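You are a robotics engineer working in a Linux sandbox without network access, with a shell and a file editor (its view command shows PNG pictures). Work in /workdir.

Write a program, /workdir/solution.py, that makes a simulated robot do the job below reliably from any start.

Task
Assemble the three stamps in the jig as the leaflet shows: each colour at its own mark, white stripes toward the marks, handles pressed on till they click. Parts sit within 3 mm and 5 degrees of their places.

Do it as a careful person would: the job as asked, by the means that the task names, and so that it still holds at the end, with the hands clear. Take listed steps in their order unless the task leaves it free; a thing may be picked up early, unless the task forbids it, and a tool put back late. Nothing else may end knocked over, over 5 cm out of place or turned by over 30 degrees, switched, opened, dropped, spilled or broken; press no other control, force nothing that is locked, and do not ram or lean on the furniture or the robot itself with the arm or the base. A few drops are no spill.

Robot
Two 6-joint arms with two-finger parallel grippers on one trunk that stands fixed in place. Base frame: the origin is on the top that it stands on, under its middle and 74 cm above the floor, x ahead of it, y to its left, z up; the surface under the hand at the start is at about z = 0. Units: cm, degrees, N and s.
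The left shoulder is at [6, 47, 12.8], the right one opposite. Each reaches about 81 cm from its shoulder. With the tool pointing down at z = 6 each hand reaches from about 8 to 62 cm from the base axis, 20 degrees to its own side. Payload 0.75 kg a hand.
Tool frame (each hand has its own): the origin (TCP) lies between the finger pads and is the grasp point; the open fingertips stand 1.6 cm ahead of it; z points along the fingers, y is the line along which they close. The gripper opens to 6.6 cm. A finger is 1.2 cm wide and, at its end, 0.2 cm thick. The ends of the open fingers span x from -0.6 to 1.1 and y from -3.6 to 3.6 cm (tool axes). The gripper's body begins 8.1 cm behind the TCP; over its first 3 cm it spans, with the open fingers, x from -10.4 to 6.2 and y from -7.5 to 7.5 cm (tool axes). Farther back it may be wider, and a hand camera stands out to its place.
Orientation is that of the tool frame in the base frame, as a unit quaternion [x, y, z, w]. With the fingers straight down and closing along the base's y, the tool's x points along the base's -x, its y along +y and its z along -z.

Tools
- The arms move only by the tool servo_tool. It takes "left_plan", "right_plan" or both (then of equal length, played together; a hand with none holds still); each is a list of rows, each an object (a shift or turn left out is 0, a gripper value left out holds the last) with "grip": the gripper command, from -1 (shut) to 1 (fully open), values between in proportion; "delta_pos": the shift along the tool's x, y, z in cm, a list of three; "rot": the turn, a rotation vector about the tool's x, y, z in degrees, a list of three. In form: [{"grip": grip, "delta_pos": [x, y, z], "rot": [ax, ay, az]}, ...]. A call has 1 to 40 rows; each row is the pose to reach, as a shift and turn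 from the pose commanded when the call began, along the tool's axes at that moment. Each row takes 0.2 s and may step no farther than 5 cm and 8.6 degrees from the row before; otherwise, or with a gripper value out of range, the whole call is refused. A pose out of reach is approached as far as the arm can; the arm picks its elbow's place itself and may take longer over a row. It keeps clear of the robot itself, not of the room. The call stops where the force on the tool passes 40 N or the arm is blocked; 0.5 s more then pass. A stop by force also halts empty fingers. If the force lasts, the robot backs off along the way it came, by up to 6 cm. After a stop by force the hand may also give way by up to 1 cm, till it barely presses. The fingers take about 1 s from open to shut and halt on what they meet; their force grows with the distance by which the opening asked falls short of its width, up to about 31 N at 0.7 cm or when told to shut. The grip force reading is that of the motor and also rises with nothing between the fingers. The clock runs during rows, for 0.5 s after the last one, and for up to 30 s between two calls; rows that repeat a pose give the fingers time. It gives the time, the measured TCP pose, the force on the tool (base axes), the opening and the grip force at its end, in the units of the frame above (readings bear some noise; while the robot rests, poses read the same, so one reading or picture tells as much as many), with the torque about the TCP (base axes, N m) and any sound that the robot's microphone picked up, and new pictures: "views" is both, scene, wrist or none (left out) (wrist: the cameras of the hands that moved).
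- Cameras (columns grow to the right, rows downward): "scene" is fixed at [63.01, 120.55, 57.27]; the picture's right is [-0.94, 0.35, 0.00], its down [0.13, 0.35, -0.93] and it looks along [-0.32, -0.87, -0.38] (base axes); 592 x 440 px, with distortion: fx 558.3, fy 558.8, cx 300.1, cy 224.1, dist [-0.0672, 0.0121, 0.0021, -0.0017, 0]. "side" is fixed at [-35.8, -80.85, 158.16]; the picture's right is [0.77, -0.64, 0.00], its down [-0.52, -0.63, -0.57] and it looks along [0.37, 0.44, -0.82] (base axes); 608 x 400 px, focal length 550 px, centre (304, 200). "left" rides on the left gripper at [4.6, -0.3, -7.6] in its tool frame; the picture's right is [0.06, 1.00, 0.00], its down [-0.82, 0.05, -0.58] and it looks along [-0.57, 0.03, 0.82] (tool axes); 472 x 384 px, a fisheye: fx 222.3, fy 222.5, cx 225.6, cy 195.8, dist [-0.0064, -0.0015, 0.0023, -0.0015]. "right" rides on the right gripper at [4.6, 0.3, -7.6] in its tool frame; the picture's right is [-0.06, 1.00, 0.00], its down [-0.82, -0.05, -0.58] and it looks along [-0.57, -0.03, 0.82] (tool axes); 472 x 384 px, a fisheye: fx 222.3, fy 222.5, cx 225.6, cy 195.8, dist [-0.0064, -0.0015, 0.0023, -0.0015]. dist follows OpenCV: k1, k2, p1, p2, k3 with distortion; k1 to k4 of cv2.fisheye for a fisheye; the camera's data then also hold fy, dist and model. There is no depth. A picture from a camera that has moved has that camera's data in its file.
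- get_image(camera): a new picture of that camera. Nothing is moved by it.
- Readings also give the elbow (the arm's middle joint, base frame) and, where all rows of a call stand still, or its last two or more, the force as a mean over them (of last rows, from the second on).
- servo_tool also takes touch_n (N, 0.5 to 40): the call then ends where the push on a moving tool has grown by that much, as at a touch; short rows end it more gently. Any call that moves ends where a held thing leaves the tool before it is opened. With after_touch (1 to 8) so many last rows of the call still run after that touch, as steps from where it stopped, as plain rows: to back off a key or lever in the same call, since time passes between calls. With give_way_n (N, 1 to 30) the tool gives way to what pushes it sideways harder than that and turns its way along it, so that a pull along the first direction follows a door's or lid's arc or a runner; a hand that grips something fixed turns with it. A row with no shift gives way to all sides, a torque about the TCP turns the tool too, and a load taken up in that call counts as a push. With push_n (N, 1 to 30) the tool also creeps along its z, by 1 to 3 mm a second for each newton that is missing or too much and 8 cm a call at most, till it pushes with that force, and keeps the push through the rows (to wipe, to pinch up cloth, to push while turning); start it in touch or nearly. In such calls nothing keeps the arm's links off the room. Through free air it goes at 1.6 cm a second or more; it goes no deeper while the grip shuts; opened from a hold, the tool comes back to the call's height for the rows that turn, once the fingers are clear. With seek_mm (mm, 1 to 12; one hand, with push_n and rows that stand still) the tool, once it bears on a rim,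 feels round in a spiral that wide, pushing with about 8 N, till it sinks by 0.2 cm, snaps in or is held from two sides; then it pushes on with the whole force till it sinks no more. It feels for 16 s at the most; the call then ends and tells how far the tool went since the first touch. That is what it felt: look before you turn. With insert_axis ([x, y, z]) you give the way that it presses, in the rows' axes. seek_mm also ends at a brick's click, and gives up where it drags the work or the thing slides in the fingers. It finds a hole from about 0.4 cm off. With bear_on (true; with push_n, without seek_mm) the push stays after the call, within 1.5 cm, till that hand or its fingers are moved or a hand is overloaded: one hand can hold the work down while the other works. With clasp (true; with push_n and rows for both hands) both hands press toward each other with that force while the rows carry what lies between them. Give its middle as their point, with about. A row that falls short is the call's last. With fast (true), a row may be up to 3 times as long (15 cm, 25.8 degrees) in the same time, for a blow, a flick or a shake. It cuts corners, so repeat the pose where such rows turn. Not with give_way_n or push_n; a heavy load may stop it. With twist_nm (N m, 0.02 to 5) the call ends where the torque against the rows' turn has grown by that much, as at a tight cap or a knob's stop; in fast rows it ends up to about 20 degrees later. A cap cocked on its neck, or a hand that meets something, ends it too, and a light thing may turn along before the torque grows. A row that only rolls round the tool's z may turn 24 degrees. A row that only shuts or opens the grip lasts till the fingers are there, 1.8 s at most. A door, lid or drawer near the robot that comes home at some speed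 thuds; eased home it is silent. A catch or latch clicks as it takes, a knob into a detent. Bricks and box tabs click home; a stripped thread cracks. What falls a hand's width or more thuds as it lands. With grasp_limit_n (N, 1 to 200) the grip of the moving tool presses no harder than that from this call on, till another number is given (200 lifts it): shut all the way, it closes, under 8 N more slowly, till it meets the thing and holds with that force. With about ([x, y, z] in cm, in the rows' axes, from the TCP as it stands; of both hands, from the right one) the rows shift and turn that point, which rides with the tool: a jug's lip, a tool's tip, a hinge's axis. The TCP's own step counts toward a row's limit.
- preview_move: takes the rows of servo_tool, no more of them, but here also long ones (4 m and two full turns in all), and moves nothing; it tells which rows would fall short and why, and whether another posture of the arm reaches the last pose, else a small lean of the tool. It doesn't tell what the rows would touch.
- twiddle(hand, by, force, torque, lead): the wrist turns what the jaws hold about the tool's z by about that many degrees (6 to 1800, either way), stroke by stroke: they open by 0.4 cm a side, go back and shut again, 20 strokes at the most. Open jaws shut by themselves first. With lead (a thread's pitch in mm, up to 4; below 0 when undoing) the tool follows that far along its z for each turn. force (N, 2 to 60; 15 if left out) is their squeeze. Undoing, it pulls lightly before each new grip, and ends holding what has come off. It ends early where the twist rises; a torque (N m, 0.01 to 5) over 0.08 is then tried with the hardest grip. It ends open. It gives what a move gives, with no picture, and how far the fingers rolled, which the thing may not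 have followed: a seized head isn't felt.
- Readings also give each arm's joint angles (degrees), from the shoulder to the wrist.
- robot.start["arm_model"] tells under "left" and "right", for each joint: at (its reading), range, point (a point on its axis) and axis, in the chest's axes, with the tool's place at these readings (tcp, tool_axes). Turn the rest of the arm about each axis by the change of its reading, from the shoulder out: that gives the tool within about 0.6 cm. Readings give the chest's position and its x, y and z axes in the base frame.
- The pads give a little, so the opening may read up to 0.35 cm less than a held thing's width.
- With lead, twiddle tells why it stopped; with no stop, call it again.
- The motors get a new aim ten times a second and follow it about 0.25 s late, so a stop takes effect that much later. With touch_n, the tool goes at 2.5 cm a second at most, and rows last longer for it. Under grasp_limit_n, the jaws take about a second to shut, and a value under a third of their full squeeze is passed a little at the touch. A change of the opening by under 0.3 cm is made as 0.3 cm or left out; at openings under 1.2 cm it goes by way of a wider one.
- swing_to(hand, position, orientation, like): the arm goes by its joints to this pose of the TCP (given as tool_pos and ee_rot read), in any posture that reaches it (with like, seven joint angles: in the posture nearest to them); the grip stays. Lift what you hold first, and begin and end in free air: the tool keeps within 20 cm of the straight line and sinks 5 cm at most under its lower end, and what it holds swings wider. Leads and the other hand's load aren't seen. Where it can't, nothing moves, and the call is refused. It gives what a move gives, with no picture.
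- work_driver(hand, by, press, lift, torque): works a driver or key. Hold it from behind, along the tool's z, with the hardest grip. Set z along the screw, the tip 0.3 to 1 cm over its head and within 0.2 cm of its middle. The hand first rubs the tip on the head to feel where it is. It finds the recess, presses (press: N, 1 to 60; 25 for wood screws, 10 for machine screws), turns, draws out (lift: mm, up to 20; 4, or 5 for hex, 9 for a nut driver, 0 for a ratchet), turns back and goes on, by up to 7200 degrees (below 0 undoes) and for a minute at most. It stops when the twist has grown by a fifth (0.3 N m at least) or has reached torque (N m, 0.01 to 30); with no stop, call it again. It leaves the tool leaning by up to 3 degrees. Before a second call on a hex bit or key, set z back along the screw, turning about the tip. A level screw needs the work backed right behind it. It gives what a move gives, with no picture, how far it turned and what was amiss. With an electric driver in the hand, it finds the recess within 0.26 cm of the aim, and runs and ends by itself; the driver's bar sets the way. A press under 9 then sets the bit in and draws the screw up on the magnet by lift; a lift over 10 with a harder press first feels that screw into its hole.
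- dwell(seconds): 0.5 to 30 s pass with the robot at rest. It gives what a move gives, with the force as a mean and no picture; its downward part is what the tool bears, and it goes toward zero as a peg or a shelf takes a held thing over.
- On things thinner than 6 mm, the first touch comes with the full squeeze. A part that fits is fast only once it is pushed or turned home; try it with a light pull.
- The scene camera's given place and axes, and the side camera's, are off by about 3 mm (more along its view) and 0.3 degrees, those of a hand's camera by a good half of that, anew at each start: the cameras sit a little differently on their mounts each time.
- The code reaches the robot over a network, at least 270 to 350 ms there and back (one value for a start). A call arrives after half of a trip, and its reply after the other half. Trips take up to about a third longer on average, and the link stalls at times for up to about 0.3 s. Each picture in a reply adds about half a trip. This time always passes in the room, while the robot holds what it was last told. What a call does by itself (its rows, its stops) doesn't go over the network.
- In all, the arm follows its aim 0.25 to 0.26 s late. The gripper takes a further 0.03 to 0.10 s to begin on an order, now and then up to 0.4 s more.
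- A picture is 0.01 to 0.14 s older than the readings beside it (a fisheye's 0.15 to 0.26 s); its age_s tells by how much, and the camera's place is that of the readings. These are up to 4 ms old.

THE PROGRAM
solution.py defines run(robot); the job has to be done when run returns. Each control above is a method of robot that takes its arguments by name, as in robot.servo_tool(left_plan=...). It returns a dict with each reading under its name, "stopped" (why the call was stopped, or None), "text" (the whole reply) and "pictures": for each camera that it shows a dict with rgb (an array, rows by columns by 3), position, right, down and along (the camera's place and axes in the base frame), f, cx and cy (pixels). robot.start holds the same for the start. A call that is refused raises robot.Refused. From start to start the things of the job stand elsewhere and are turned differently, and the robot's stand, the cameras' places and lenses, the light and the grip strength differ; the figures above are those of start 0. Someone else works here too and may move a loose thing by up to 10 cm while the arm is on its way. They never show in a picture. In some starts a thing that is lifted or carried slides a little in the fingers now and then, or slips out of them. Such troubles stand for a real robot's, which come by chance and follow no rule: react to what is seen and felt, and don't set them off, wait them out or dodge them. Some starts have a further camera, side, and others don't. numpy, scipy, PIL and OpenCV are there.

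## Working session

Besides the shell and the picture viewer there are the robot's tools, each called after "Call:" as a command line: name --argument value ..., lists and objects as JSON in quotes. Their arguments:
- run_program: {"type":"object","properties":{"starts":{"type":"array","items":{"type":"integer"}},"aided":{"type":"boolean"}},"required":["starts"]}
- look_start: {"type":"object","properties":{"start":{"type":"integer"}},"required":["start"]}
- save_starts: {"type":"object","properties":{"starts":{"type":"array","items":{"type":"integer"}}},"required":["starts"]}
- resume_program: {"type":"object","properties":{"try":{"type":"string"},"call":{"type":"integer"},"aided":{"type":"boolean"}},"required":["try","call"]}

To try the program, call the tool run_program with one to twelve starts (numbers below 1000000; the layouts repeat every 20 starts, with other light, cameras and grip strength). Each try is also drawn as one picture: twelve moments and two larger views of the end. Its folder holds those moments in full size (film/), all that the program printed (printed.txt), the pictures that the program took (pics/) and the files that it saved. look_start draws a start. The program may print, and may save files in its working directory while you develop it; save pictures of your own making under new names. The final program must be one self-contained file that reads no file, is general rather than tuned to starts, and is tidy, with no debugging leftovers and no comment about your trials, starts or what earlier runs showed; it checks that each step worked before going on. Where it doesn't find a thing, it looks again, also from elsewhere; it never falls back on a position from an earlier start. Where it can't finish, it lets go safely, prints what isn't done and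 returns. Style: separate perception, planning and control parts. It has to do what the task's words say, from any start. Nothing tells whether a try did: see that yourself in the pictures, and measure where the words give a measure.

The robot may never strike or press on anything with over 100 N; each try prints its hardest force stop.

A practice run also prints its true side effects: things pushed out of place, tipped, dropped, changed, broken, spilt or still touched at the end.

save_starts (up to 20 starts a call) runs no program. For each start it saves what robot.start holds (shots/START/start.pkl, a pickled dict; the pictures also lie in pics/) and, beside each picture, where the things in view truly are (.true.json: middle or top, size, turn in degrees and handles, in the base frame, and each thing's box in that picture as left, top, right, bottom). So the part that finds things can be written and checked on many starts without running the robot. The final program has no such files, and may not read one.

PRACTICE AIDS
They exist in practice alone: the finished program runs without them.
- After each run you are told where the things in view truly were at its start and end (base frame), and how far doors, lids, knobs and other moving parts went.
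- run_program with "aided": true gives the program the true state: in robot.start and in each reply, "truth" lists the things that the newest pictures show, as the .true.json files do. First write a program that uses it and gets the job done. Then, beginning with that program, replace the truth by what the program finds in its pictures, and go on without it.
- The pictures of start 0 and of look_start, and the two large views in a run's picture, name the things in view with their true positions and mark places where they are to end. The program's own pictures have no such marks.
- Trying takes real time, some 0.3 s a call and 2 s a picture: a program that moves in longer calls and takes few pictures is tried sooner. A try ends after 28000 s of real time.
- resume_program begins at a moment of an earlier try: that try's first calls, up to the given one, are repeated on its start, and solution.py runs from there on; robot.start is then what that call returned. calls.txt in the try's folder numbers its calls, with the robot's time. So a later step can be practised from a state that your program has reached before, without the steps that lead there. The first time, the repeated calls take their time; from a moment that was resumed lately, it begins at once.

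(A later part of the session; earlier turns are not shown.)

```bash
cd /workdir && cat src/e*.py src/f*.py
```

```text
# ------------------------------------------------------------------ planning

BASE, SHOULDER, ELBOW, FOREARM, WRIST, ROLL = range(6)
OPENING = 6.6
HAND_RADIUS = 13.0               # of the gripper's body round the tool's axis
ROOM_BEHIND_JIG = 22.0           # the hand's body keeps within this where it can: the leaflet stands beyond
LONGEST_REACH = 55.5             # from the shoulder, for exact work with the hand upright
FOOT_RADIUS, FOOT_HEIGHT = 11.5, 8.0     # the robot keeps its fingers out of about this room round an arm's foot
MAST_RADIUS = 6.0                # of what stands on the robot's middle
BODY = np.array(list(itertools.product(np.linspace(-10.4, 6.2, 7), np.linspace(-7.5, 7.5, 6), (-8.1, -11.1, -15))))
ROLLING_PITCH = {0: 35, 2: -45}  # for each quarter: with this lean the hand can give a fallen part a quarter turn


@dataclass(eq=False)
class Grasp:
    arm: object
    part: Part
    quarter: int             # the hand's turn on the part; at 0 the fingers take its ends, the camera sees its stripe
    offset: float            # of the fingers from the part's middle
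    pitch: float             # of the hand about the line between the fingers
    slack: float             # how much wider than the part the fingers open
    direct: bool = False     # whether the part can go straight to its seat, or a fallen one be rolled
    cost: float = 0.0

    APPROACH = 4.0

    @property
    def width(self):
        return self.part.kind.width if self.quarter % 2 else self.part.kind.length

    @property
    def gap(self):
        return min(OPENING, self.width + self.slack)

    @property
    def on_part(self):
        """The tool's pose in the part's frame."""
        kind = self.part.kind
        pivot = kind.height / 2 if kind.fallen else (kind.height + kind.tips) / 2
        return (flat(0, 0, pivot, 90 * self.quarter) @ step((self.offset, 0, 0, 0, self.pitch, 0))
                @ pose((FINGER_X, 0, FINGERTIPS + kind.tips - pivot), DOWN))

    @property
    def pose(self):
        return self.part.pose @ self.on_part

    @property
    def approach(self):
        return self.above(self.APPROACH)

    def above(self, height):
        """A pose of the tool on its way down to the part."""
        return self.part.pose @ raised(self.on_part, height)

    def height_of(self, T):
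        return (T[:3, 3] - self.pose[:3, 3]) @ self.part.pose[:3, 2]

    @property
    def lookout(self):
        """The upright pose from which the camera sees the part and what lies round it."""
        yaw = yaw_of(self.part.pose) + 90 * self.quarter
        return flat(*self.part.middle[:2], 11.5, yaw) @ pose((1.5, 0, 0), DOWN)

    @property
    def room_at_foot(self):
        points = np.vstack([apply(T, finger_points(self.gap)) for T in (self.pose, self.approach)])
        aside = np.linalg.norm(points[:, :2] - self.arm.chain.shoulder[:2], axis=1)
        return np.maximum(aside - FOOT_RADIUS, points[:, 2] - FOOT_HEIGHT).min()


@functools.cache
def finger_points(gap):
    """Points on the open fingers, in the tool's frame."""
    points = []
    for z in (*np.linspace(FINGERTIPS, -2.7, 9), -4, -5.5):
        first, last, thickness = finger_section(z)
        points += [(x, side * (gap / 2 + out), z) for x in np.linspace(first - 0.1, last + 0.1, 3)
                   for side in (-1, 1) for out in (0, thickness + 0.05)]
    return np.array(points)


def clearance(points, things):
    """Least distance of points from parts and from the jig; below 0 where they are inside."""
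    least = np.inf
    for thing in things:
        local = apply(inverse(thing.pose), points)
        if isinstance(thing, Jig):
            boxes = [(JIG_WIDTH, JIG_LENGTH, PLATE_TOP)]
        else:
            boxes = [(thing.kind.width, thing.kind.length, thing.kind.height), (0.7, 2 * POST_Y + 0.7, thing.kind.top)]
        for width, length, top in boxes:
            beyond = np.c_[np.abs(local[:, :2]) - (width / 2, length / 2), local[:, 2] - top]
            least = min(least, (np.linalg.norm(np.maximum(beyond, 0), axis=1) + np.minimum(beyond.max(1), 0)).min())
    return least


def room_for_body(T, things, table=0.0):
    """How far the gripper's body keeps from things, the table and the robot's mast, beyond a margin.

    The camera and the fingers' links stand out below a hand that leans, so its margin is wider."""
    body = apply(T, BODY)
    margin = 1 + 0.02 * tilt_of(T @ pose(rotation=DOWN))
    return min(clearance(body, things) - margin, body[:, 2].min() - table - 1.5,
               np.hypot(*body[:, :2].T).min() - MAST_RADIUS)


def toward_leaflet(points, jig):
    """How deep points go into the room behind the jig where the leaflet leans."""
    x, y, z = (points - jig.pose[:3, 3]).T
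    return max(0, np.minimum(x - ROOM_BEHIND_JIG - 0.7 * (z - 10), 34 - np.abs(y)).max())


def cramped(room):
    return 10 * max(0, 0.5 - room) + 0.5 * max(0, 1.5 - room)


def serves(arm, arms, seat):
    """Whether an arm may work at a seat: it reaches it with ease, or no other is nearer."""
    return arm.chain.radius(seat) <= max(LONGEST_REACH, min(other.chain.radius(seat) for other in arms))


def all_grasps(arm, part, may_serve):
    for quarter in ROLLING_PITCH if part.kind.fallen else range(4):
        aside = 1.2 if quarter % 2 else min(0.7, part.kind.width / 2 - 0.6)
        fits_seat = may_serve and not part.kind.fallen and (quarter == 0 or (quarter == 2 and not part.kind.striped))
        for offset, pitch, slack in itertools.product((0, -aside, aside), (0, -15, 15, -30, 30), (1.5, 0.8)):
            yield Grasp(arm, part, quarter, offset, pitch, slack, fits_seat and not offset and not pitch)
        if part.kind.fallen:
            yield Grasp(arm, part, quarter, 0, ROLLING_PITCH[quarter], 1.5, True)


def plan_grasps(part, seat, arms, jig, obstacles, failures):
    """The ways to take a part that the arms can reach, the best first; failures are arms and poses that failed."""
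    near = [thing for thing in obstacles if thing is not part and norm(thing.pose[:2, 3] - part.pose[:2, 3]) < 28]
    grasps = [grasp for arm in arms if arm.chain.radius(part.pose) <= LONGEST_REACH + 3
              for grasp in all_grasps(arm, part, serves(arm, arms, seat))]
    for grasp in grasps:
        T = grasp.pose
        room = min(clearance(apply(T, finger_points(grasp.gap)), near), room_for_body(T, near, min(0, part.pose[2, 3])))
        failed = sum(arm is grasp.arm and norm(difference(old, T) / (1, 1, 1, 20, 20, 20)) < 1 for arm, old in failures)
        grasp.cost = ((not grasp.direct) * (3 + 0.04 * abs(grasp.pitch)) + 0.3 * (grasp.quarter % 2)
                      + 1.3 * abs(grasp.offset) + 0.6 * (grasp.slack < 1) + 2 * failed
                      + cramped(room) + cramped(grasp.room_at_foot) + 0.01 * grasp.arm.chain.radius(T)
                      + 3 * toward_leaflet(np.vstack([apply(T, BODY), apply(grasp.lookout, BODY)]), jig))
    return filter(within_reach, sorted(grasps, key=lambda grasp: grasp.cost))


def within_reach(grasp):
    chain = grasp.arm.chain
    return (chain.radius(grasp.lookout) <= LONGEST_REACH + 1.5
            and chain.reaches([grasp.lookout, raised(grasp.approach, 2.5), raised(grasp.pose, 9)]))


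def can_be_rolled(kind, place, arms, obstacles):
    """Whether a hand could give a fallen part its quarter turn at a place, also if it comes to lie a little askew."""
    def suits(arm, quarter, askew):
        grasp = Grasp(arm, Part(kind, NOTHING, place @ flat(0, 0, 0, askew)), quarter, 0, ROLLING_PITCH[quarter], 1.5)
        return room_for_body(grasp.pose, obstacles) > 0.7 and within_reach(grasp)

    return any(suits(arm, quarter, -8) and suits(arm, quarter, 8) for arm in arms for quarter in ROLLING_PITCH)


def plan_stopover(arm, arms, kind, in_hand, obstacles):
    """Where a held part can be put down to be taken anew, at best in reach of both arms; its pose there.

    A part that hangs aslant is put down aslant if the hand can't lean far enough."""
    handy_yaws = (-90, 90) if kind.fallen else (0,) if kind.striped else (0, 180)
    hand_tilt = tilt_of(in_hand @ pose(rotation=DOWN))
    options = []
    for x, y in itertools.product(range(15, 27, 2), (*range(-6, 7, 2), *range(-22, 23, 4))):
        radii = [other.chain.radius(flat(x, y, 0)) for other in arms]
        room = min(clearance([(x, y, 0.5)], obstacles) - 3.5, 4.5)
        cost = 0.1 * abs(y) + 0.03 * abs(x - 21) + 6 * (max(radii) > LONGEST_REACH - 2) - room + cramped(room)
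        for yaw, aslant in itertools.product(range(-150, 181, 30), (0, 0.2, 0.5, 1) if hand_tilt > 10 else (0,)):
            turned = min(abs(wrap(yaw - handy)) for handy in handy_yaws)
            options.append((cost + 0.01 * turned + 4 * (turned > 60) + 0.01 * (aslant * hand_tilt) ** 2,
                            x, y, yaw, aslant))
    for _, x, y, yaw, aslant in sorted(options)[:2000]:
        place = flat(x, y, 0, yaw)
        lean = np.cross((place @ inverse(in_hand))[:3, 2], (0, 0, -1))
        place[:3, :3] = turn(aslant * hand_tilt * unit(lean)) @ place[:3, :3]
        place = raised(place, -apply(place, ring(kind.width, kind.length, 0))[:, 2].min())
        T = place @ inverse(in_hand)
        if room_for_body(T, obstacles) > 0.3 and arm.chain.reaches([raised(T, 9), T]):
            if not kind.fallen or can_be_rolled(kind, flat(x, y, 0, yaw), arms, obstacles):
                return place
    return None


# ------------------------------------------------------------------- control


class Chain:
    """Kinematics of one arm."""

    JOINTS = [0, 1, 3, 4, 5, 6]          # of the seven that are read, these move

    def __init__(self, model, chest):
        self.axes = unit(np.array(model["axis"])[self.JOINTS]) @ chest[:3, :3].T
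        self.points = apply(chest, np.array(model["point"])[self.JOINTS])
        self.rest = np.array(model["at"])[self.JOINTS]
        self.limits = np.array(model["range"])[self.JOINTS].T
        self.tool = chest @ pose(model["tcp"], Rotation.from_matrix(np.transpose(model["tool_axes"])).as_matrix())
        self.shoulder = self.points[SHOULDER]
        self.roll_sense = -np.sign(self.axes[ROLL] @ self.tool[:3, 2])

    def forward(self, joints):
        """The tool's pose, and its shift and turn in the base's axes for a degree of each joint."""
        T, axes, points = np.eye(4), [], []
        for axis, point, angle in zip(self.axes, self.points, joints - self.rest):
            axes.append(T[:3, :3] @ axis)
            points.append(apply(T, point))
            rotation = turn(axis * angle)
            T = T @ pose(point - rotation @ point, rotation)
        T = T @ self.tool
        return T, np.vstack([np.radians(np.cross(axes, T[:3, 3] - points)).T, np.transpose(axes)])

    def solve(self, goal, seed=None, spare=0.0):
        """Joint angles for a pose of the tool; None where it is out of reach, with so many degrees to spare."""
        joints = np.array(self.guess(goal) if seed is None else seed, float)
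        for _ in range(25):
            T, jacobian = self.forward(joints)
            error = np.r_[goal[:3, 3] - T[:3, 3], turn_vector(goal[:3, :3] @ T[:3, :3].T)]
            if np.abs(error).max() < 1e-3:
                joints[ROLL] = wrap(joints[ROLL])
                inside = np.all((joints > self.limits[0] + spare) & (joints < self.limits[1] - spare))
                return joints if inside else None
            change = np.linalg.solve(jacobian.T @ jacobian + 1e-6 * np.eye(6), jacobian.T @ error)
            joints += change * min(1, 25 / np.abs(change).max())
        return None

    def reaches(self, poses):
        """Whether the arm reaches some poses with ease, and without rolling the hand far between them."""
        postures = [self.solve(T, spare=10) for T in poses]
        return all(joints is not None and abs(joints[ROLL] - postures[0][ROLL]) < 60 for joints in postures)

    def guess(self, goal):
        joints = self.rest.copy()
        swing = wrap(self.bearing(goal) - self.bearing(self.tool))
        joints[BASE] += swing * self.axes[BASE, 2]
        joints[ROLL] += wrap(yaw_of(goal[:3, :3] @ self.tool[:3, :3].T) - swing) * self.roll_sense
        return joints

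    def upright(self, position, roll):
        """The pose of the hand straight down at a place, for an angle of its last joint."""
        yaw = (roll - self.guess(pose(position, DOWN))[ROLL]) * self.roll_sense
        return pose(position, turn((0, 0, yaw)) @ DOWN)

    def bearing(self, T):
        return np.degrees(np.arctan2(*(T[:2, 3] - self.shoulder[:2])[::-1]))

    def radius(self, T):
        return norm(T[:2, 3] - self.shoulder[:2])


class Trouble(Exception):
    """A step did not go as planned."""


def line(start, end, stride):
    """Poses along the straight way between two poses, with a gentle start and end."""
    change = difference(start, end)
    count = int(np.ceil(1.25 * max(norm(change[:3]) / stride, norm(change[3:]) / 8, 0.1)))
    shares = np.arange(1, count + 1) / count
    return [start @ step(change * share) for share in shares - 0.2 * np.sin(2 * np.pi * shares) / (2 * np.pi)]


def in_steps(start, poses):
    """Adds poses in between wherever a step is longer than a row may be."""
    result = []
    for before, after in zip([start, *poses], poses):
        change = difference(before, after)
        count = int(max(norm(change[:3]) / 4.8, norm(change[3:]) / 8.1)) + 1
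        result += [before @ step(change * index / count) for index in range(1, count + 1)]
    return result


class Arm:
    """One arm. Its joints stick, so exact moves all end with the same stroke, whose lag is learnt."""

    STROKE = np.array([0.8, 0, 0, 1.3, 0, 1.2])      # degrees, for the joints that a descent leaves still
    RISE = 2.5
    STIFFNESS = 900.0                                # of the big joints, in N cm a degree

    def __init__(self, robot, hand):
        self.robot, self.hand, self.reply = robot, hand, robot.start
        chest = pose(self.reply["chest position"], np.transpose(self.reply["chest axes"]))
        self.chain = Chain(self.reply["arm_model"][hand], chest)
        self.side = np.sign(self.chain.shoulder[1])
        self.home = pose((30, 30 * self.side, 21), DOWN)
        self.command = self.reading
        self.adrift = True           # whether the commanded pose is known only roughly
        self.mount = inverse(self.reading) @ camera_pose(self.reply["pictures"][hand])
        self.lead = np.zeros(6)      # how far the joints' aims lie beyond them after a stroke
        self.strokes = 0             # since the last travel
        self.lean = np.zeros(3)      # how the hand truly leans against its readings, in the axes of the base joint
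        self.load = None             # the width of what the fingers hold
        self.parked = False
        self.sounds = []

    # -- readings

    def read(self, name):
        return self.reply[f"{self.hand}_{name}"]

    @property
    def reading(self):
        return pose(self.read("tool_pos"), Rotation.from_quat(self.read("ee_rot")).as_matrix())

    @property
    def joints(self):
        return np.array(self.read("joint angles"))[Chain.JOINTS]

    @property
    def pose(self):
        return self.leaned(self.reading, 1)

    def leaned(self, T, sense):
        """Turns a read pose into a true one (sense 1), or the other way (-1)."""
        return pose(T[:3, 3], turn(sense * turn((0, 0, self.chain.bearing(T))) @ self.lean) @ T[:3, :3])

    def look(self):
        self.send([self.command], views="wrist")
        return self.view()

    def view(self):
        return View(self.reply["pictures"][self.hand], self.pose, self.mount, self.read("finger_gap"))

    def calibrate(self):
        """Learns from the last picture how the camera sits on the hand; whether that worked."""
        mount = find_mount(self.view())
        self.mount = self.mount if mount is None else mount
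        return mount is not None

    def level_by(self, view, level):
        """Learns the hand's lean from the pose of something level; corrects the view and that pose."""
        rotation = np.degrees(np.cross(level[:3, 2], (0, 0, 1)))
        self.lean += turn((0, 0, -self.chain.bearing(view.tool))) @ rotation
        correction = pose(view.tool[:3, 3], turn(rotation)) @ pose(-view.tool[:3, 3])
        view.pose, view.tool = correction @ view.pose, correction @ view.tool
        return correction @ level

    def heard_click(self):
        return any("snap" in sound or "click" in sound for sound in self.sounds)

    def check_load(self):
        if self.load and self.read("finger_gap") < self.load - 0.8:
            self.load = None
            raise Trouble("the part left the fingers")

    # -- moves

    def joints_for(self, T):
        joints = self.chain.solve(T, spare=-4)
        if joints is None:
            raise Trouble(f"the {self.hand} arm can't reach {np.round(T[:3, 3], 1)}")
        return joints

    def rows(self, poses):
        changes = [difference(self.command, T).tolist() for T in poses]
        return [{"delta_pos": change[:3], "rot": change[3:]} for change in changes]

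    def may_pass(self, poses):
        """Asks the robot whether it would go through some poses without coming too near to itself."""
        poses = [self.leaned(T, -1) for T in poses]
        halfway = self.chain.forward((self.joints_for(self.command) + self.joints_for(poses[0])) / 2)[0]
        preview = self.robot.preview_move(**{f"{self.hand}_plan": self.rows([halfway, *poses])})
        return "fall short" not in preview["text"]

    def send(self, poses, gap=None, views="none"):
        """Commands a run of poses, one for each row."""
        self.parked, poses = False, in_steps(self.command, poses)
        for first in range(0, len(poses), 20):
            rows, T = self.rows(poses[first:first + 20]), poses[first:first + 20][-1]
            if gap is not None:
                rows = [{**row, "grip": float(np.clip(2 * gap / OPENING - 1, -1, 1))} for row in rows]
            self.reply = self.robot.servo_tool(**{f"{self.hand}_plan": rows}, views=views)
            self.sounds += re.findall(r"heard: (.*)", self.reply["text"])
            short = norm(self.reading[:3, 3] - T[:3, 3]) > 4.5 or "out of reach" in self.reply["text"]
            halted = bool(self.reply["stopped"]) or short
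            self.command, self.adrift = (self.reading, True) if halted else (T, self.adrift)
            self.check_load()
            if halted:
                raise Trouble(self.reply["stopped"] or "the arm fell short")

    def shift(self, vector, stride=2.0):
        """Moves straight on from the commanded pose, along the base's axes."""
        self.send(line(self.command, pose(vector) @ self.command, stride))

    def sweep(self, start, end, stride):
        """The straight way between two poses, on which the hand turns along with the arm's base."""
        def swung(T, sense):
            return pose(T[:3, 3], turn((0, 0, sense * self.chain.bearing(T))) @ T[:3, :3])

        return [swung(T, 1) for T in line(swung(start, -1), swung(end, -1), stride)]

    def travel(self, goal, height, limit=np.inf):
        """Goes up to a height, across, and down to a pose. It rolls the hand where that has room."""
        goal = self.leaned(goal, -1)
        start, end = (raised(T, max(0, height - T[2, 3])) for T in (self.command, goal))
        first, last = (self.joints_for(T)[ROLL] for T in (start, end))
        middle, rolls = (start[:3, 3] + end[:3, 3]) / 2, [(first + last) / 2]
        if abs(last - first) > 25:
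            middle[0] = min(middle[0], limit - HAND_RADIUS)
            rolls = np.linspace(first, last, int(abs(last - first) / 8) + 2)
        aside = middle[:2] - self.chain.shoulder[:2]
        middle[:2] += unit(aside) * max(0, 2 * HAND_RADIUS - norm(aside))
        turning = [self.leaned(self.chain.upright(middle, roll), -1) for roll in rolls]
        stride, self.strokes = 3.0 if self.load else 4.0, 0
        self.send(line(self.command, start, stride) + self.sweep(start, turning[0], stride) + turning[1:]
                  + self.sweep(turning[-1], end, stride) + line(end, goal, stride))

    def stroke(self, goal):
        """Comes down to a pose from a little above it."""
        goal = self.leaned(goal, -1)
        aim = self.joints_for(goal) + self.lead
        back = self.joints_for(raised(goal, self.RISE)) + self.lead - self.STROKE
        way = [self.chain.forward(joints)[0] for joints in np.linspace(back, aim, 9)]
        self.send(line(self.command, way[0], 2.0) + way + way[-1:])
        self.strokes += 1
        if self.reading[2, 3] < goal[2, 3] + 0.5 or self.strokes == 1:
            lag = np.clip(wrap(aim - self.joints_for(self.reading)), -1.5, 1.5)
            self.lead += (lag - self.lead) * max(0.25, 1 / (self.strokes + 0.5))

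    def settle(self, goal, tolerance, strokes=3):
        for _ in range(strokes):
            self.stroke(goal)
            miss = difference(self.pose, goal)
            if norm(miss[:2]) < tolerance and abs(miss[2]) < 0.15 + tolerance and norm(miss[3:]) < 12 * tolerance:
                break

    def touch_down(self, free, most):
        """Lowers the hand by a free way, and on in small steps till it stops following."""
        top, asked = self.pose[2, 3], 0
        for depth in (free, *np.arange(free + 0.25, most, 0.25)):
            self.shift((0, 0, asked - depth), 0.5)
            asked = depth
            if asked - (top - self.pose[2, 3]) > 0.45:
                break

    def move_joints(self, change, rows):
        aim = self.joints_for(self.command)
        poses = [self.chain.forward(aim + change * share)[0] for share in np.arange(1, rows + 1) / rows]
        self.send(poses + poses[-1:])

    def bear_down(self, force):
        """Adds to the hand's push straight down; a negative force eases it."""
        levers = np.degrees(self.chain.forward(self.joints_for(self.reading))[1][2])
        levers[[BASE, FOREARM, WRIST, ROLL]] = 0
        self.move_joints(-force * levers / self.STIFFNESS, int(abs(force) / 5) + 1)

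    def set_gap(self, gap):
        self.load = None
        self.send([self.command] * 4, gap)

    def grip(self, width):
        self.load = None
        self.send([self.command] * 7, 0.0)
        if abs(self.read("finger_gap") - width + 0.1) > 0.5:
            raise Trouble(f"the fingers shut to {self.read('finger_gap')} cm on a part of {width} cm")
        self.load = width

    def regain_command(self):
        """Sets the hand upright and clear of the joints' ends, if a stop has left the commanded pose in doubt."""
        if self.adrift:
            joints = np.clip(self.joints, self.chain.limits[0] + 8, self.chain.limits[1] - 8)
            upright = self.chain.solve(self.chain.upright(self.chain.forward(joints)[0][:3, 3], joints[ROLL]), spare=4)
            joints = joints if upright is None else upright
            self.swing_to(self.chain.forward(joints)[0], joints)

    def swing_to(self, T, joints):
        """Goes to a pose in free air by an absolute order, after which the commanded pose is known."""
        self.reply = self.robot.swing_to(hand=self.hand, position=T[:3, 3].tolist(),
                                         orientation=Rotation.from_matrix(T[:3, :3]).as_quat().tolist(),
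                                         like=np.insert(joints, 2, 0).tolist())
        self.adrift = bool(self.reply["stopped"])
        self.command = self.reading if self.adrift else T
```

```bash
cd /workdir && head -n 300 src/g*.py
```

```text
# ------------------------------------------------------------------- the job


@dataclass
class Hold:
    """A part in the fingers."""
    arm: Arm
    part: Part
    in_hand: np.ndarray      # its pose in the tool's frame
    fallback: np.ndarray     # a pose in which it can be put down: as a rule that from which it was taken

    @property
    def pose(self):
        return self.arm.pose @ self.in_hand

    def tool_for(self, place):
        return place @ inverse(self.in_hand)

    def rolled(self):
        """The same hold on a fallen part, told as of a part that lies one roll nearer to upright."""
        old = self.part.kind
        new = tipped(old.fallen, old.spin, 90 if old.tip > 90 else 0)
        change = old.frame @ inverse(new.frame)
        return Hold(self.arm, Part(new, self.part.colour, self.part.pose @ change), self.in_hand @ change, None)


class Job:
    """Builds the three stamps layer by layer, and checks each step."""

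    ROUNDS = 20              # of taking a part, for each layer
    PRESSES = 4              # on each handle

    def __init__(self, robot):
        self.robot = robot
        self.arms = [Arm(robot, "left"), Arm(robot, "right")]
        self.working = self.arms[0]
        self.hold = None
        self.jig = None                  # as the working hand saw it last
        self.loose = []                  # the parts that lie about
        self.stacks = [[], [], []]       # the parts in each pocket, with their poses in the jig's frame
        self.clicked = set()             # the pockets whose handles are pressed home
        self.jig_in_doubt = False
        self.pocket_in_doubt = None
        self.astray = None               # a part that got away, with the pose that it had last
        self.dropped = {}                # by colour, such parts while they are not built in: they may have fallen over
        self.failed_grasps = []
        self.searches = {}               # for each kind of part, the lookouts that are left to try

    # -- what is known

    def built(self):
        return [Part(part.kind, part.colour, self.jig.pose @ part.pose) for stack in self.stacks for part in stack]

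    def things(self):
        return [self.jig, *self.built(), *self.loose]

    def seat(self, kind, slot):
        """Where a part is to rest, in the jig's frame: on the middle of the part that guides it."""
        if kind is COVER:
            return flat(POCKET_X, (slot - 1) * PITCH, kind.seat)
        guide = self.stacks[slot][0 if kind is DIE else 1].pose
        return flat(*guide[:2, 3], kind.seat, yaw_of(guide))

    def suits(self, part, slot):
        return part.colour not in COLOURS or part.colour == self.jig.colours[slot]

    def candidates(self, kind, slot):
        return [part for part in self.loose if part.kind.upright is kind.upright and self.suits(part, slot)]

    # -- getting about

    def safe_height(self, arm):
        """A height of the TCP at which the fingers and their load pass over everything."""
        tallest = max([5.0] + [part.pose[2, 3] + part.kind.top for stack in self.stacks for part in stack])
        return tallest + 2.2 + FINGERTIPS + (1.5 if arm.load else 0)

    def go(self, arm, goal):
        for other in self.arms:
            if other is not arm:
                self.park(other)
        self.working = arm
        arm.travel(goal, self.safe_height(arm), self.jig.pose[0, 3] + ROOM_BEHIND_JIG if self.jig else np.inf)

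    def park(self, arm):
        if not arm.parked:
            self.working = arm
            arm.travel(arm.home, self.safe_height(arm), arm.home[0, 3] + 2 * HAND_RADIUS)
            self.swing_home(arm)

    def swing_home(self, arm):
        self.working = arm
        arm.swing_to(arm.home, arm.joints_for(arm.home))
        arm.parked = True

    def arm_for(self, slot):
        seat = self.jig.pose @ self.seat(COVER, slot)
        return min(self.arms, key=lambda arm: (not serves(arm, self.arms, seat), arm is not self.working))

    def over_pocket(self, slot, height):
        """The pose from which the camera looks straight into a pocket, past the fingers and their load."""
        return self.jig.pose @ pose((POCKET_X + 3, (slot - 1) * PITCH, height), DOWN)

    # -- looking

    def locate_jig(self, arm):
        """Finds the jig from high up, and learns from it how the hand leans."""
        places = [(35, 4), (35, -3), (27, 4), (43, 10), (35, 16), (20, 4), (27, 18)]
        if self.jig:
            places.insert(0, (self.jig.pose[0, 3] + 1, max(self.jig.pose[1, 3] * arm.side, 0)))
        for x, y in places:
            self.go(arm, pose((x, y * arm.side, 17), DOWN))
            arm.look()
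            if not arm.load:
                arm.calibrate()
            view = arm.view()
            jig = find_jig(view)
            if jig:
                self.jig, self.jig_in_doubt = Jig(jig.colours, arm.level_by(view, jig.pose)), False
                return
        raise Trouble(f"the {arm.hand} hand does not find the jig")

    def see_jig(self, arm, view, others=()):
        """Finds the jig's exact pose in a close view."""
        fit = fit_jig(view, self.jig, sum(self.stacks, []), others)
        if fit.support < 0.55:
            self.jig_in_doubt = True
            raise Trouble("the jig does not show where it was")
        self.jig.pose = arm.level_by(view, fit.pose)

    def add_fallen(self, view, parts):
        for dropped in self.dropped.values():
            parts = with_fallen(view, parts, dropped, self.jig, self.built())
        return parts

    def scan(self, view):
        """Renews what is known of the loose parts under the camera; returns those that it sees."""
        found = [part for part in self.add_fallen(view, find_parts(view, [self.jig, *self.built()]))
                 if part.support > 0.45 and not covers(self.jig, part.middle) and norm(part.middle[:2]) > MAST_RADIUS]
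        note("scan", [(p.name, p.kind.spin, p.kind.tip, p.middle, yaw_of(p.pose), p.support) for p in found if p.colour in self.dropped]) if self.dropped else None
        for part in found:
            part.support *= np.interp(view.slant(part.middle), (25, 45), (1, 0.6))
        kept = []
        for old in self.loose:
            rivals = [part for part in found if norm(part.middle[:2] - old.middle[:2]) < 3]
            plain = (view.slant(old.middle) < 25 and view.shows(apply(old.pose, ring(6, 8, 1))).all()
                     and not covers(self.jig, old.middle))
            if rivals and not plain and old.support > rivals[0].support + 0.05:
                found.remove(rivals[0])
                kept.append(old)
            elif not rivals and not plain:
                kept.append(old)
        self.loose = kept + found
        return found

    def scan_jig(self, arm, view, wanted):
        """Looks for a part of the wanted sort on the jig; returns it in a list if it lies loose there."""
        self.see_jig(arm, view)
        found = self.add_fallen(view, find_on_jig(view, wanted.kind.upright, wanted.colour, self.jig, self.built()))
        found = [part for part in found if part.colour == wanted.colour and covers(self.jig, part.middle)]
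        note("on jig", [(part.name, (inverse(self.jig.pose) @ part.pose)[:3, 3], tilt_of(part.pose), part.support) for part in found])
        if not found:
            return []
        part = max(found, key=lambda part: part.support)
        for slot, stack in enumerate(self.stacks):
            if LAYERS[len(stack):][:1] == (part.kind,) and self.suits(part, slot):
                miss = difference(self.jig.pose @ self.seat(part.kind, slot), part.pose)
                if norm(miss[:3]) < 0.5 and (abs(miss[5]) < 20 or not part.kind.striped):
                    if self.accept(view, Part(part.kind, part.colour, part.pose), slot):
                        return []
        self.loose = [old for old in self.loose if norm(old.middle - part.middle) > 2.5] + [part]
        return [part]

    def look_down_on(self, place, height):
        """Brings the nearer hand over a place, or as near as it gets; returns the arm and its view."""
        arm = min(self.arms, key=lambda arm: norm(place - arm.chain.shoulder[:2]) - 8 * (arm is self.working))
        away = unit(place) * max(norm(place), MAST_RADIUS + 10) - arm.chain.shoulder[:2]
        place = arm.chain.shoulder[:2] + unit(away) * np.clip(norm(away), 18, LONGEST_REACH - 2)
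        self.go(arm, pose((min(place[0], self.jig.pose[0, 3] + ROOM_BEHIND_JIG - 7), place[1], height), DOWN))
        return arm, arm.look()

    def lookouts(self, shifts):
        """Arms and poses from which they see the two sides of the jig, for each of some shifts away from it."""
        for shift, arm, x in itertools.product(shifts, self.arms, (49, 38, 27, 16)):
            place = pose((x - min(abs(shift), 8), self.jig.pose[1, 3] + arm.side * (30 + shift), 21), DOWN)
            if 10 < arm.chain.radius(place) < LONGEST_REACH - 4:
                yield arm, place

    def look_from(self, arm, place):
        self.go(arm, place)
        self.scan(arm.look())

    def survey(self):
        for arm, place in self.lookouts([0]):
            self.look_from(arm, place)

    def search(self, kind, slots):
        """Looks about till it knows a part of some kind that can be taken; returns its pocket and grasp."""
        lookouts = self.searches.setdefault(kind, self.lookouts([-5, -18, 10, -28, 0, -12, 18]))
        while (choice := self.choose(kind, slots)) is None:
            lookout = next(lookouts, None)
            if lookout is None:
                raise Trouble(f"no {kind.name} was found within reach")
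            self.look_from(*lookout)
        return choice

    def search_round(self, part):
        """Looks for a part that got away, round the place where it was last."""
        def count():
            return sum(other.kind.upright is part.kind.upright and other.colour == part.colour
                       for other in self.loose + self.built())

        known, self.dropped[part.colour] = count(), part
        for shift in ((0, 0), (-9, 0), (0, 10), (0, -10), (9, 0)):
            place = part.middle[:2] + shift
            arm, view = self.look_down_on(place, 17)
            self.scan(view)
            if count() <= known and clearance([(*place, 0)], [self.jig]) < 6:
                self.scan_jig(arm, view, part)
            if count() > known:
                return

    def see_load(self, view):
        """Finds how the held part sits in the fingers now; whether it shows there."""
        hold = self.hold
        hold.part.pose = view.tool @ hold.in_hand
        track_held(view, hold.part, [self.jig, *self.built()])
        note("held", difference(pose(rotation=DOWN), inverse(view.tool) @ hold.part.pose), hold.part.support)
        if hold.part.support > 0.27:
            hold.in_hand = inverse(view.tool) @ hold.part.pose
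        return hold.part.support > 0.27

    def see_jig_and_load(self):
        view = self.hold.arm.look()
        self.hold.part.pose = self.hold.pose
        self.see_jig(self.hold.arm, view, [self.hold.part])
        if not self.see_load(view):
            raise Trouble(f"the {self.hold.part.name} does not sit in the fingers as it should")
        return view

    # -- taking a part

    def grasps(self, part, slot):
        seat = self.jig.pose @ self.seat(COVER, slot)
        return plan_grasps(part, seat, self.arms, self.jig, self.things(), self.failed_grasps)

    def choose(self, kind, slots):
        """The pocket and the grasp to do next: a part that lies on the jig, else the easiest."""
        options = [(grasp.cost + 6 * max(0, 0.65 - part.support) - 20 * covers(self.jig, part.middle), slot, grasp)
                   for slot in slots for part in self.candidates(kind, slot)
                   for grasp in itertools.islice(self.grasps(part, slot), 1)]
        return min(options, key=lambda option: option[0])[1:] if options else None

    def inspect(self, grasp, slot):
        """Looks at a part from close by, and returns the grasp that suits it as it lies now."""
        for _ in range(3):
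            arm, old = grasp.arm, grasp.part
            self.go(arm, grasp.lookout)
            view = arm.look()
            self.loose.remove(old)
            if old.kind.fallen or old.colour in self.dropped:
                self.dropped[old.colour] = old
            seen = self.scan_jig(arm, view, old) if covers(self.jig, old.middle) else self.scan(view)
            seen = [part for part in seen if part in self.candidates(old.kind, slot)]
            if not seen:
                self.astray = old
                raise Trouble(f"the {old.name} is not where it was")
            part = min(seen, key=lambda part: norm(part.middle - old.middle))
            options = list(itertools.islice(self.grasps(part, slot), 30))
            if not options:
                raise Trouble(f"the {part.name} is out of reach")
            here = [option for option in options
                    if option.arm is arm and abs(difference(view.tool, option.lookout)[5]) < 25]
            options.sort(key=lambda option: option.cost - (option in here))
            grasp = next(filter(self.clear_of_foot, options), options[0])
            if grasp in here and view.slant(part.middle) < 25:
                break
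        return grasp

    def clear_of_foot(self, grasp):
        arm = grasp.arm
        if arm.chain.radius(grasp.pose) > 2 * HAND_RADIUS + 2:
            return True
        if abs(arm.read("finger_gap") - grasp.gap) > 0.3:
            arm.set_gap(grasp.gap)
        nearer = pose((*0.35 * unit(arm.chain.shoulder[:2] - grasp.pose[:2, 3]), 0))
        return arm.may_pass([grasp.lookout, nearer @ grasp.approach, nearer @ grasp.pose])

    def pick(self, grasp):
        """Takes a part, steering by the camera."""
        arm, part = grasp.arm, grasp.part
        others = [thing for thing in self.things()
                  if thing is not part and norm(thing.pose[:2, 3] - part.pose[:2, 3]) < 9]
        arm.set_gap(grasp.gap)
        self.failed_grasps.append((arm, grasp.pose))
        hover = part.kind.height - part.kind.tips + 0.8
        for back in (grasp.APPROACH, hover, hover, hover):
            part.pose = levelled(part)
            arm.settle(grasp.above(back), 0.12, 1 if back > hover else 2)
```

```bash
cd /workdir && tail -n +301 src/g*.py; cat tail.py
```

```text
            view = arm.look()
            track(view, part, others, (0.4, 1.1, 1.8) if back > hover and grasp.pitch else (0.4,))
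            keep_above(view, part, self.jig.pose[2, 3])
            if part.support < 0.35:
                self.loose.remove(part)
                self.astray = part
                raise Trouble(f"the {part.name} is no longer under the hand")
            part.pose = levelled(part)
            miss = difference(arm.pose, grasp.above(grasp.height_of(arm.pose)))
            if back == hover and abs(miss[0]) < 0.25 and abs(miss[1]) < 0.18 and abs(miss[5]) < 2.5:
                break
        else:
            raise Trouble(f"the hand does not come to rest over the {part.name}")
        arm.shift(-grasp.height_of(arm.pose) * part.pose[:3, 2], 0.6)
        note("at grasp", difference(arm.pose, grasp.pose), part.support)
        if grasp.height_of(arm.pose) > 0.45:
            raise Trouble(f"the fingers met something beside the {part.name}")
        in_hand = inverse(grasp.on_part)
        in_hand[[0, 2], 3] = (inverse(arm.pose) @ part.pose)[[0, 2], 3]
        self.loose.remove(part)
        self.hold = Hold(arm, part, in_hand, part.pose)
        arm.grip(grasp.width)
        arm.shift(3 * part.pose[:3, 2])
        self.failed_grasps.pop()

    # -- putting it down

    def stopover(self, hold):
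        place = plan_stopover(hold.arm, self.arms, hold.part.kind, hold.in_hand, self.things())
        note("stopover", hold.part.name, hold.part.kind.tip, place is not None and (place[:3, 3], yaw_of(place), tilt_of(place)))
        return hold.fallback if place is None else raised(place, self.jig.pose[2, 3])

    def roll_over(self):
        """Has the fallen part in the fingers put down with a quarter turn, if there is a place for that."""
        rolled = self.hold.rolled()
        rolled.fallback = self.stopover(rolled)
        if rolled.fallback is not None:
            self.hold = rolled

    def put_aside(self):
        """Sets the held part down where either hand can take it well, or else back where it was."""
        hold, arm = self.hold, self.hold.arm
        for _ in range(2):
            place, before = self.stopover(hold), hold.in_hand
            self.go(arm, hold.tool_for(raised(place, 4)))
            seen = self.see_load(arm.look())
            if norm(difference(before, hold.in_hand)[3:]) < 5:
                break
        if not seen:
            self.set_down_here()
            return
        arm.settle(hold.tool_for(raised(place, 1.5)), 0.3, 2)
        arm.touch_down(0.8, 2.8)
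        note("set down", hold.pose[:3, 3], tilt_of(hold.pose), arm.read("ft_force"))
        self.loose.append(Part(hold.part.kind, hold.part.colour, flat(*hold.pose[:3, 3], yaw_of(hold.pose))))
        self.let_go(arm)

    def set_down_here(self):
        """Lowers the held part straight down till it rests on something; how it lies then has to be looked at."""
        hold = self.hold
        hold.arm.touch_down(1.0, hold.pose[2, 3] + 1.3)
        hold.part.pose, self.astray = hold.pose, hold.part
        self.let_go(hold.arm)

    def let_go(self, arm):
        self.hold = None
        arm.set_gap(min(OPENING, arm.read("finger_gap") + 1.6))
        arm.shift((0, 0, 4.5), 1.2)

    def insert(self, slot):
        """Brings the held part to its seat."""
        hold, arm, kind = self.hold, self.hold.arm, self.hold.part.kind
        if hold.in_hand[0, 0] > 0:
            hold.in_hand = hold.in_hand @ flat(0, 0, 0, 180)
        self.pocket_in_doubt = slot
        arm.sounds.clear()
        for bias in (0, 0, -0.07, 0.07, 0):
            self.go(arm, self.over_pocket(slot, self.safe_height(arm)))
            if not refit_stack(self.see_jig_and_load(), self.jig, self.stacks[slot], [hold.part]):
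                raise Trouble(f"the {self.stacks[slot][-1].name} does not show in its pocket")
            entry = self.seat(kind, slot) @ flat(bias, 0, kind.entry - kind.seat)
            arm.stroke(hold.tool_for(self.jig.pose @ raised(entry, 1.5)))
            self.see_jig_and_load()
            self.line_up(entry)
            if self.enter(slot):
                self.pocket_in_doubt = None
                return
            arm.shift((0, 0, 3), 1.0)
        raise Trouble(f"the {hold.part.name} does not go in")

    def line_up(self, entry):
        """Brings the held part to rest just over its entry."""
        def misfit():
            x, y, z, roll, pitch, yaw = difference(self.jig.pose @ entry, self.hold.pose)
            note("  misfit", [x, y, z, roll, pitch, yaw])
            return max(abs(x) + 0.05 * abs(yaw), abs(y) + 0.03 * abs(yaw), 0.03 * np.hypot(roll, pitch))

        for count, tolerance in enumerate(np.linspace(0.045, 0.09, 12)):
            self.hold.arm.stroke(self.hold.tool_for(self.jig.pose @ raised(entry, 0.5)))
            if misfit() < tolerance or count % 4 == 3:
                self.see_jig_and_load()
                if misfit() < tolerance + 0.015:
                    return

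    def enter(self, slot):
        """Lowers the lined-up part; whether it went down to its seat."""
        arm, kind = self.hold.arm, self.hold.part.kind

        def miss():
            return difference(self.jig.pose @ self.seat(kind, slot), self.hold.pose)

        depth = kind.entry - kind.seat
        arm.shift((0, 0, depth - 0.75 - miss()[2]), 0.2)
        self.see_jig_and_load()
        note("sunk", miss()[2] - depth, miss(), arm.read("ft_force"))
        if miss()[2] > depth + 0.6:
            raise Trouble(f"something is in the way of the {self.hold.part.name}")
        if miss()[2] > depth - 0.15 or norm(miss()[:2]) > 0.25:
            return False
        arm.shift((0, 0, -max(0, miss()[2]) - 0.15), 0.3)
        self.see_jig_and_load()
        note("in", miss(), arm.read("ft_force"))
        return miss()[2] < max(0.25, depth - 0.6) and norm(miss()[:2]) < 0.25 and norm(miss()[3:5]) < 5

    def accept(self, view, part, slot):
        """Counts a part as built in if the view shows it seated in a pocket; whether it does."""
        seat = self.seat(part.kind, slot)
        part.pose = self.jig.pose @ seat
        miss = offset_from_seat(view, part, [self.jig, *self.built()])
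        if miss is not None:
            self.stacks[slot].append(Part(part.kind, part.colour, seat @ flat(*miss[:2], 0, miss[5])))
        return miss is not None

    def check_top(self, arm, slot):
        """Makes sure that the uppermost part in a pocket is seated."""
        top = self.stacks[slot][-1]
        self.pocket_in_doubt = slot
        arm.travel(self.over_pocket(slot, top.kind.seat + top.kind.top + 5.5), 0)
        view = arm.look()
        self.see_jig(arm, view)
        self.pocket_in_doubt = None
        if not self.accept(view, self.stacks[slot].pop(), slot):
            self.astray = top
            raise Trouble(f"the {top.name} is not seated")

    def press(self, slot, along):
        """Presses a handle with the shut fingers till it clicks."""
        top = self.stacks[slot][-1].pose @ pose((0, along, HANDLE.height))
        arm = self.arm_for(slot)
        self.pocket_in_doubt = slot
        self.go(arm, self.over_pocket(slot, top[2, 3] + 5.5))
        self.see_jig(arm, arm.look())
        arm.set_gap(0.0)
        arm.settle(self.jig.pose @ top @ pose((FINGER_X, 0, FINGERTIPS + 0.8), DOWN), 0.15)
        arm.sounds.clear()
        try:
            arm.touch_down(0.6, 1.8)
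            for _ in range(16):
                if arm.heard_click() or arm.read("ft_force")[2] > 35:
                    break
                arm.bear_down(5)
            note("press", _, arm.pose[:3, 3], arm.read("ft_force"), arm.sounds)
            if arm.heard_click() and arm.read("ft_force")[2] < 30:
                arm.bear_down(5)
        finally:
            if arm.heard_click():
                self.clicked.add(slot)
        arm.shift((0, 0, 5))
        arm.set_gap(OPENING)
        if slot not in self.clicked:
            raise Trouble(f"the {self.stacks[slot][-1].name} does not click")
        self.pocket_in_doubt = None

    # -- the order of the work

    def add_part(self, kind, slots):
        """Brings one part into the jig, or to a place from where it can go there."""
        slot, grasp = self.search(kind, slots)
        grasp = self.inspect(grasp, slot)
        arm, part = grasp.arm, grasp.part
        note("take", part.name, slot, arm.hand, grasp.quarter, grasp.direct, grasp.cost, "o/p/s", grasp.offset, grasp.pitch, grasp.slack, part.pose[:3, 3], tilt_of(part.pose))
        self.pick(grasp)
        if part.kind.fallen and grasp.direct:
            self.roll_over()
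        if part.kind.fallen or not grasp.direct:
            self.put_aside()
            return
        self.insert(slot)
        self.stacks[slot].append(Part(kind, part.colour, self.seat(kind, slot)))
        self.let_go(arm)
        if kind is HANDLE and arm.heard_click():
            self.clicked.add(slot)
        else:
            self.check_top(arm, slot)
        if kind.striped or len(slots) == 1:
            self.dropped.pop(part.colour, None)

    def recover(self):
        """Gets the hand clear and empty after a trouble, and looks at all that is in doubt."""
        arm = self.working
        if not arm.load and arm.read("finger_gap") > 1:
            arm.set_gap(min(OPENING, arm.read("finger_gap") + 1.6))
        with contextlib.suppress(Trouble):
            arm.shift((0, 0, max(0, self.safe_height(arm) - arm.command[2, 3])))
        try:
            arm.regain_command()
        except self.robot.Refused:
            self.park(arm)
        if self.hold and not arm.load:
            self.hold.part.pose = self.hold.pose
            self.astray, self.hold = self.hold.part, None
        if self.jig_in_doubt:
            self.locate_jig(arm)
        if self.hold:
            self.put_aside()
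        arm.set_gap(OPENING)
        if self.astray:
            self.search_round(self.astray)
            self.astray = None
        slot, self.pocket_in_doubt = self.pocket_in_doubt, None
        if slot is None or slot in self.clicked or any(covers(self.jig, part.middle) for part in self.loose):
            return
        if self.stacks[slot]:
            arm = self.arm_for(slot)
            self.go(arm, self.over_pocket(slot, self.safe_height(arm) + 2))
            self.check_top(arm, slot)

    def attempt(self, action, *arguments):
        """Does a step; whether it went well. After a trouble it gets ready for the next try."""
        for count in range(5):
            try:
                action(*arguments)
                return count == 0
            except (Trouble, self.robot.Refused) as trouble:
                note("TROUBLE", trouble, self.working.reading[:3, 3])
                print(f"Trouble: {trouble}.")
                action, arguments = self.recover, ()
        return False

    def insist(self, action, *arguments):
        return self.attempt(action, *arguments) or self.attempt(action, *arguments)

    def assemble(self):
        rounds, presses = [0] * len(LAYERS), [0] * len(self.stacks)
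        while True:
            if self.hold or self.astray:
                self.attempt(self.recover)
            if self.hold:
                self.attempt(self.set_down_here)
            if self.hold:
                return
            layers = [len(stack) for stack in self.stacks]
            unpressed = [slot for slot, layer in enumerate(layers)
                         if layer == len(LAYERS) and slot not in self.clicked and presses[slot] < self.PRESSES]
            layer = min((layer for layer in layers if layer < len(LAYERS) and rounds[layer] < self.ROUNDS),
                        default=None)
            if unpressed:
                self.attempt(self.press, unpressed[0], (0, POST_Y, -POST_Y, 0)[presses[unpressed[0]]])
                presses[unpressed[0]] += 1
            elif layer is not None:
                self.attempt(self.add_part, LAYERS[layer], [slot for slot in range(3) if layers[slot] == layer])
                rounds[layer] += 1
            else:
                return

    def report(self):
        if self.jig is None:
            print("Not done: the jig was not found, so no stamp is assembled.")
            return
        for slot, stack in enumerate(self.stacks):
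            lacking = ", ".join(kind.name for kind in LAYERS[len(stack):])
            state = f"not done, it lacks: {lacking}" if lacking else "not done, its handle has not clicked"
            print(f"The {COLOURS[self.jig.colours[slot]]} stamp is {'done' if slot in self.clicked else state}.")

    def work(self):
        for step_for in (self.swing_home, self.locate_jig):
            for arm in self.arms:
                self.insist(step_for, arm)
        if self.jig:
            self.attempt(self.survey)
            note("loose", [(p.name, p.middle, p.support) for p in self.loose], len(self.loose))
            self.assemble()
        for arm in self.arms:
            self.insist(self.park, arm)
        self.report()


def run(robot):
    Job(robot).work()


# ---- development only
import pickle as _pk, traceback as _tb, time as _tm
_LOG=[];_NOTES=[];_S={'calls':0,'t':0}
def _f(a):
    if isinstance(a,(np.ndarray,list,tuple)): return '['+' '.join(_f(x) for x in a)+']'
    if isinstance(a,(float,np.floating)): return '%.2f'%a
    return str(a)
def note(*a):
    _NOTES.append('c%d p%d '%(_S['calls'],len(_LOG)-1)+' '.join(_f(x) for x in a))
class _Rob:
    def __init__(s,r): s._r=r
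    def __getattr__(s,n):
        v=getattr(s._r,n)
        if n in('servo_tool','get_image','swing_to','preview_move','dwell'):
            def f(**k):
                _S['calls']+=1;r=v(**k);_S['t']=r.get('t',_S['t'])
                x=[l for l in r['text'].split('\n') if l and not l.startswith(('left_','right_','chest','t:','left joints','right joints'))]
                x=[l for l in x if 'png' not in l and 'picture' not in l and 'truth' not in l]
                if x: note('TEXT',' | '.join(x)[:300])
                return r
            return f
        return v
_look=Arm.look
def _look2(s):
    v=_look(s)
    tr=[t for t in s.reply.get('truth') or [] if norm(np.array(t['centre'][:2])-s.reading[:2,3])<(12 if t.get('tilt',0)>40 else 2.5) and 'leaflet' not in t['name'] and 'jig' not in t['name'] and 'board' not in t['name']]
    _LOG.append(dict(image=v.image.astype(np.uint8),view=v,hand=s.hand,truth=s.reply.get('truth'),call=_S['calls'],reading=s.reading))
    if tr: note('      TRUTH',[(t['name'][:9],t['centre'],t['yaw'],t['tilt']) for t in tr])
    return v
Arm.look=_look2
def _wrap(name):
    g=globals()[name]
    def f(view,part,*a):
        T=part.pose.copy();r=g(view,part,*a)
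        _LOG[-1].setdefault('parts',[]).append((name,(LAYERS.index(part.kind.upright),part.kind.spin,part.kind.tip),part.colour,inverse(view.pose)@T,inverse(view.pose)@part.pose,part.support));return r
    globals()[name]=f
_wrap('track');_wrap('track_held')
_sj=Job.see_jig
def _sj2(s,arm,view,*a):
    _LOG[-1]['stacks']=[(LAYERS.index(p.kind),p.colour,p.pose.copy()) for st in s.stacks for p in st]
    try: return _sj(s,arm,view,*a)
    finally: _LOG[-1]['jig']=(s.jig.colours,inverse(view.pose)@s.jig.pose);_LOG[-1]['view']=view
Job.see_jig=_sj2
_st=Arm.stroke
def _st2(s,goal):
    _st(s,goal)
    if _VERBOSE: note('  stroke',difference(goal,s.pose),s.lead)
Arm.stroke=_st2
_VERBOSE=False
_DROP=0.0
_send=Arm.send
_travel=Arm.travel
def _travel2(s,*a):
    _S['travel']=True
    try: _travel(s,*a)
    finally: _S['travel']=False
def _send2(s,poses,*a,**k):
    rng=_S.setdefault('rng',np.random.default_rng(int(abs(s.robot.start['right_tool_pos'][0])*1000+abs(s.robot.start['pictures']['left']['position'][1])*1e5)))
    if _S.get('travel') and s.load and rng.random()<_DROP and _S.get('drops',0)<3:
        _S['drops']=_S.get('drops',0)+1
        n=int(rng.integers(1,len(poses)+1));_send(s,poses[:n]);w=s.load;s.load=None
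        _send(s,[s.command]*3,w+1.0);_send(s,[s.command]*6,0.0);s.load=w;s.adrift=True
        note('INJECTED DROP',s.reading[:3,3]);s.check_load()
    _send(s,poses,*a,**k)
Arm.travel=_travel2;Arm.send=_send2
_run=run
def run(robot):
    t=_tm.process_time()
    globals()['print']=lambda *a:_S.setdefault('out',[]).append(a[0])
    try: _run(_Rob(robot))
    except Exception: _NOTES.append(_tb.format_exc());print(_tb.format_exc()[-600:])
    del globals()['print'];print(*_S.get('out',[])[-3:],len(_S.get('out',[]))-3,'troubles')
    for e in _LOG:
        d=dict(e.pop('view').__dict__);d.pop('image');d['fingers']=d['fingers'][1];e['viewdict']=d
    [e.update(image=cv2.imencode('.jpg',e['image'],[1,98,cv2.IMWRITE_JPEG_SAMPLING_FACTOR,cv2.IMWRITE_JPEG_SAMPLING_FACTOR_444])[1]) for e in _LOG];_pk.dump(_LOG,open('log.pkl','wb'));open('notes.txt','w').write('\n'.join(_NOTES)+'\n')
    print('calls',_S['calls'],'pics',len(_LOG),'cpu %.0f'%(_tm.process_time()-t))
```

```bash
cd /workdir && for s in 265 268 272 273 276 278 270 275; do echo "== $s"; ls runs/033_start$s; ls runs/033_start$s/pics | tail -2; cat runs/033_start$s/printed.txt 2>/dev/null | tail -5; done
```

```text
== 265
pics
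printed.txt
solution.py
411_right.json
411_right.png
== 268
pics
printed.txt
solution.py
536_right.json
536_right.png
== 272
pics
printed.txt
solution.py
498_left.json
498_left.png
== 273
pics
printed.txt
solution.py
502_left.json
502_left.png
== 276
pics
printed.txt
solution.py
509_right.json
509_right.png
== 278
pics
printed.txt
solution.py
414_right.json
414_right.png
== 270
calls.txt
film
film.png
log.pkl
notes.txt
pics
printed.txt
solution.py
630_left.json
630_left.png
The green stamp is done. The blue stamp is done. The red stamp is done. 1 troubles
calls 584 pics 153 cpu 138
== 275
calls.txt
film
film.png
log.pkl
notes.txt
pics
printed.txt
solution.py
657_left.json
657_left.png
The green stamp is done. The blue stamp is done. The red stamp is done. 2 troubles
calls 612 pics 155 cpu 148
```

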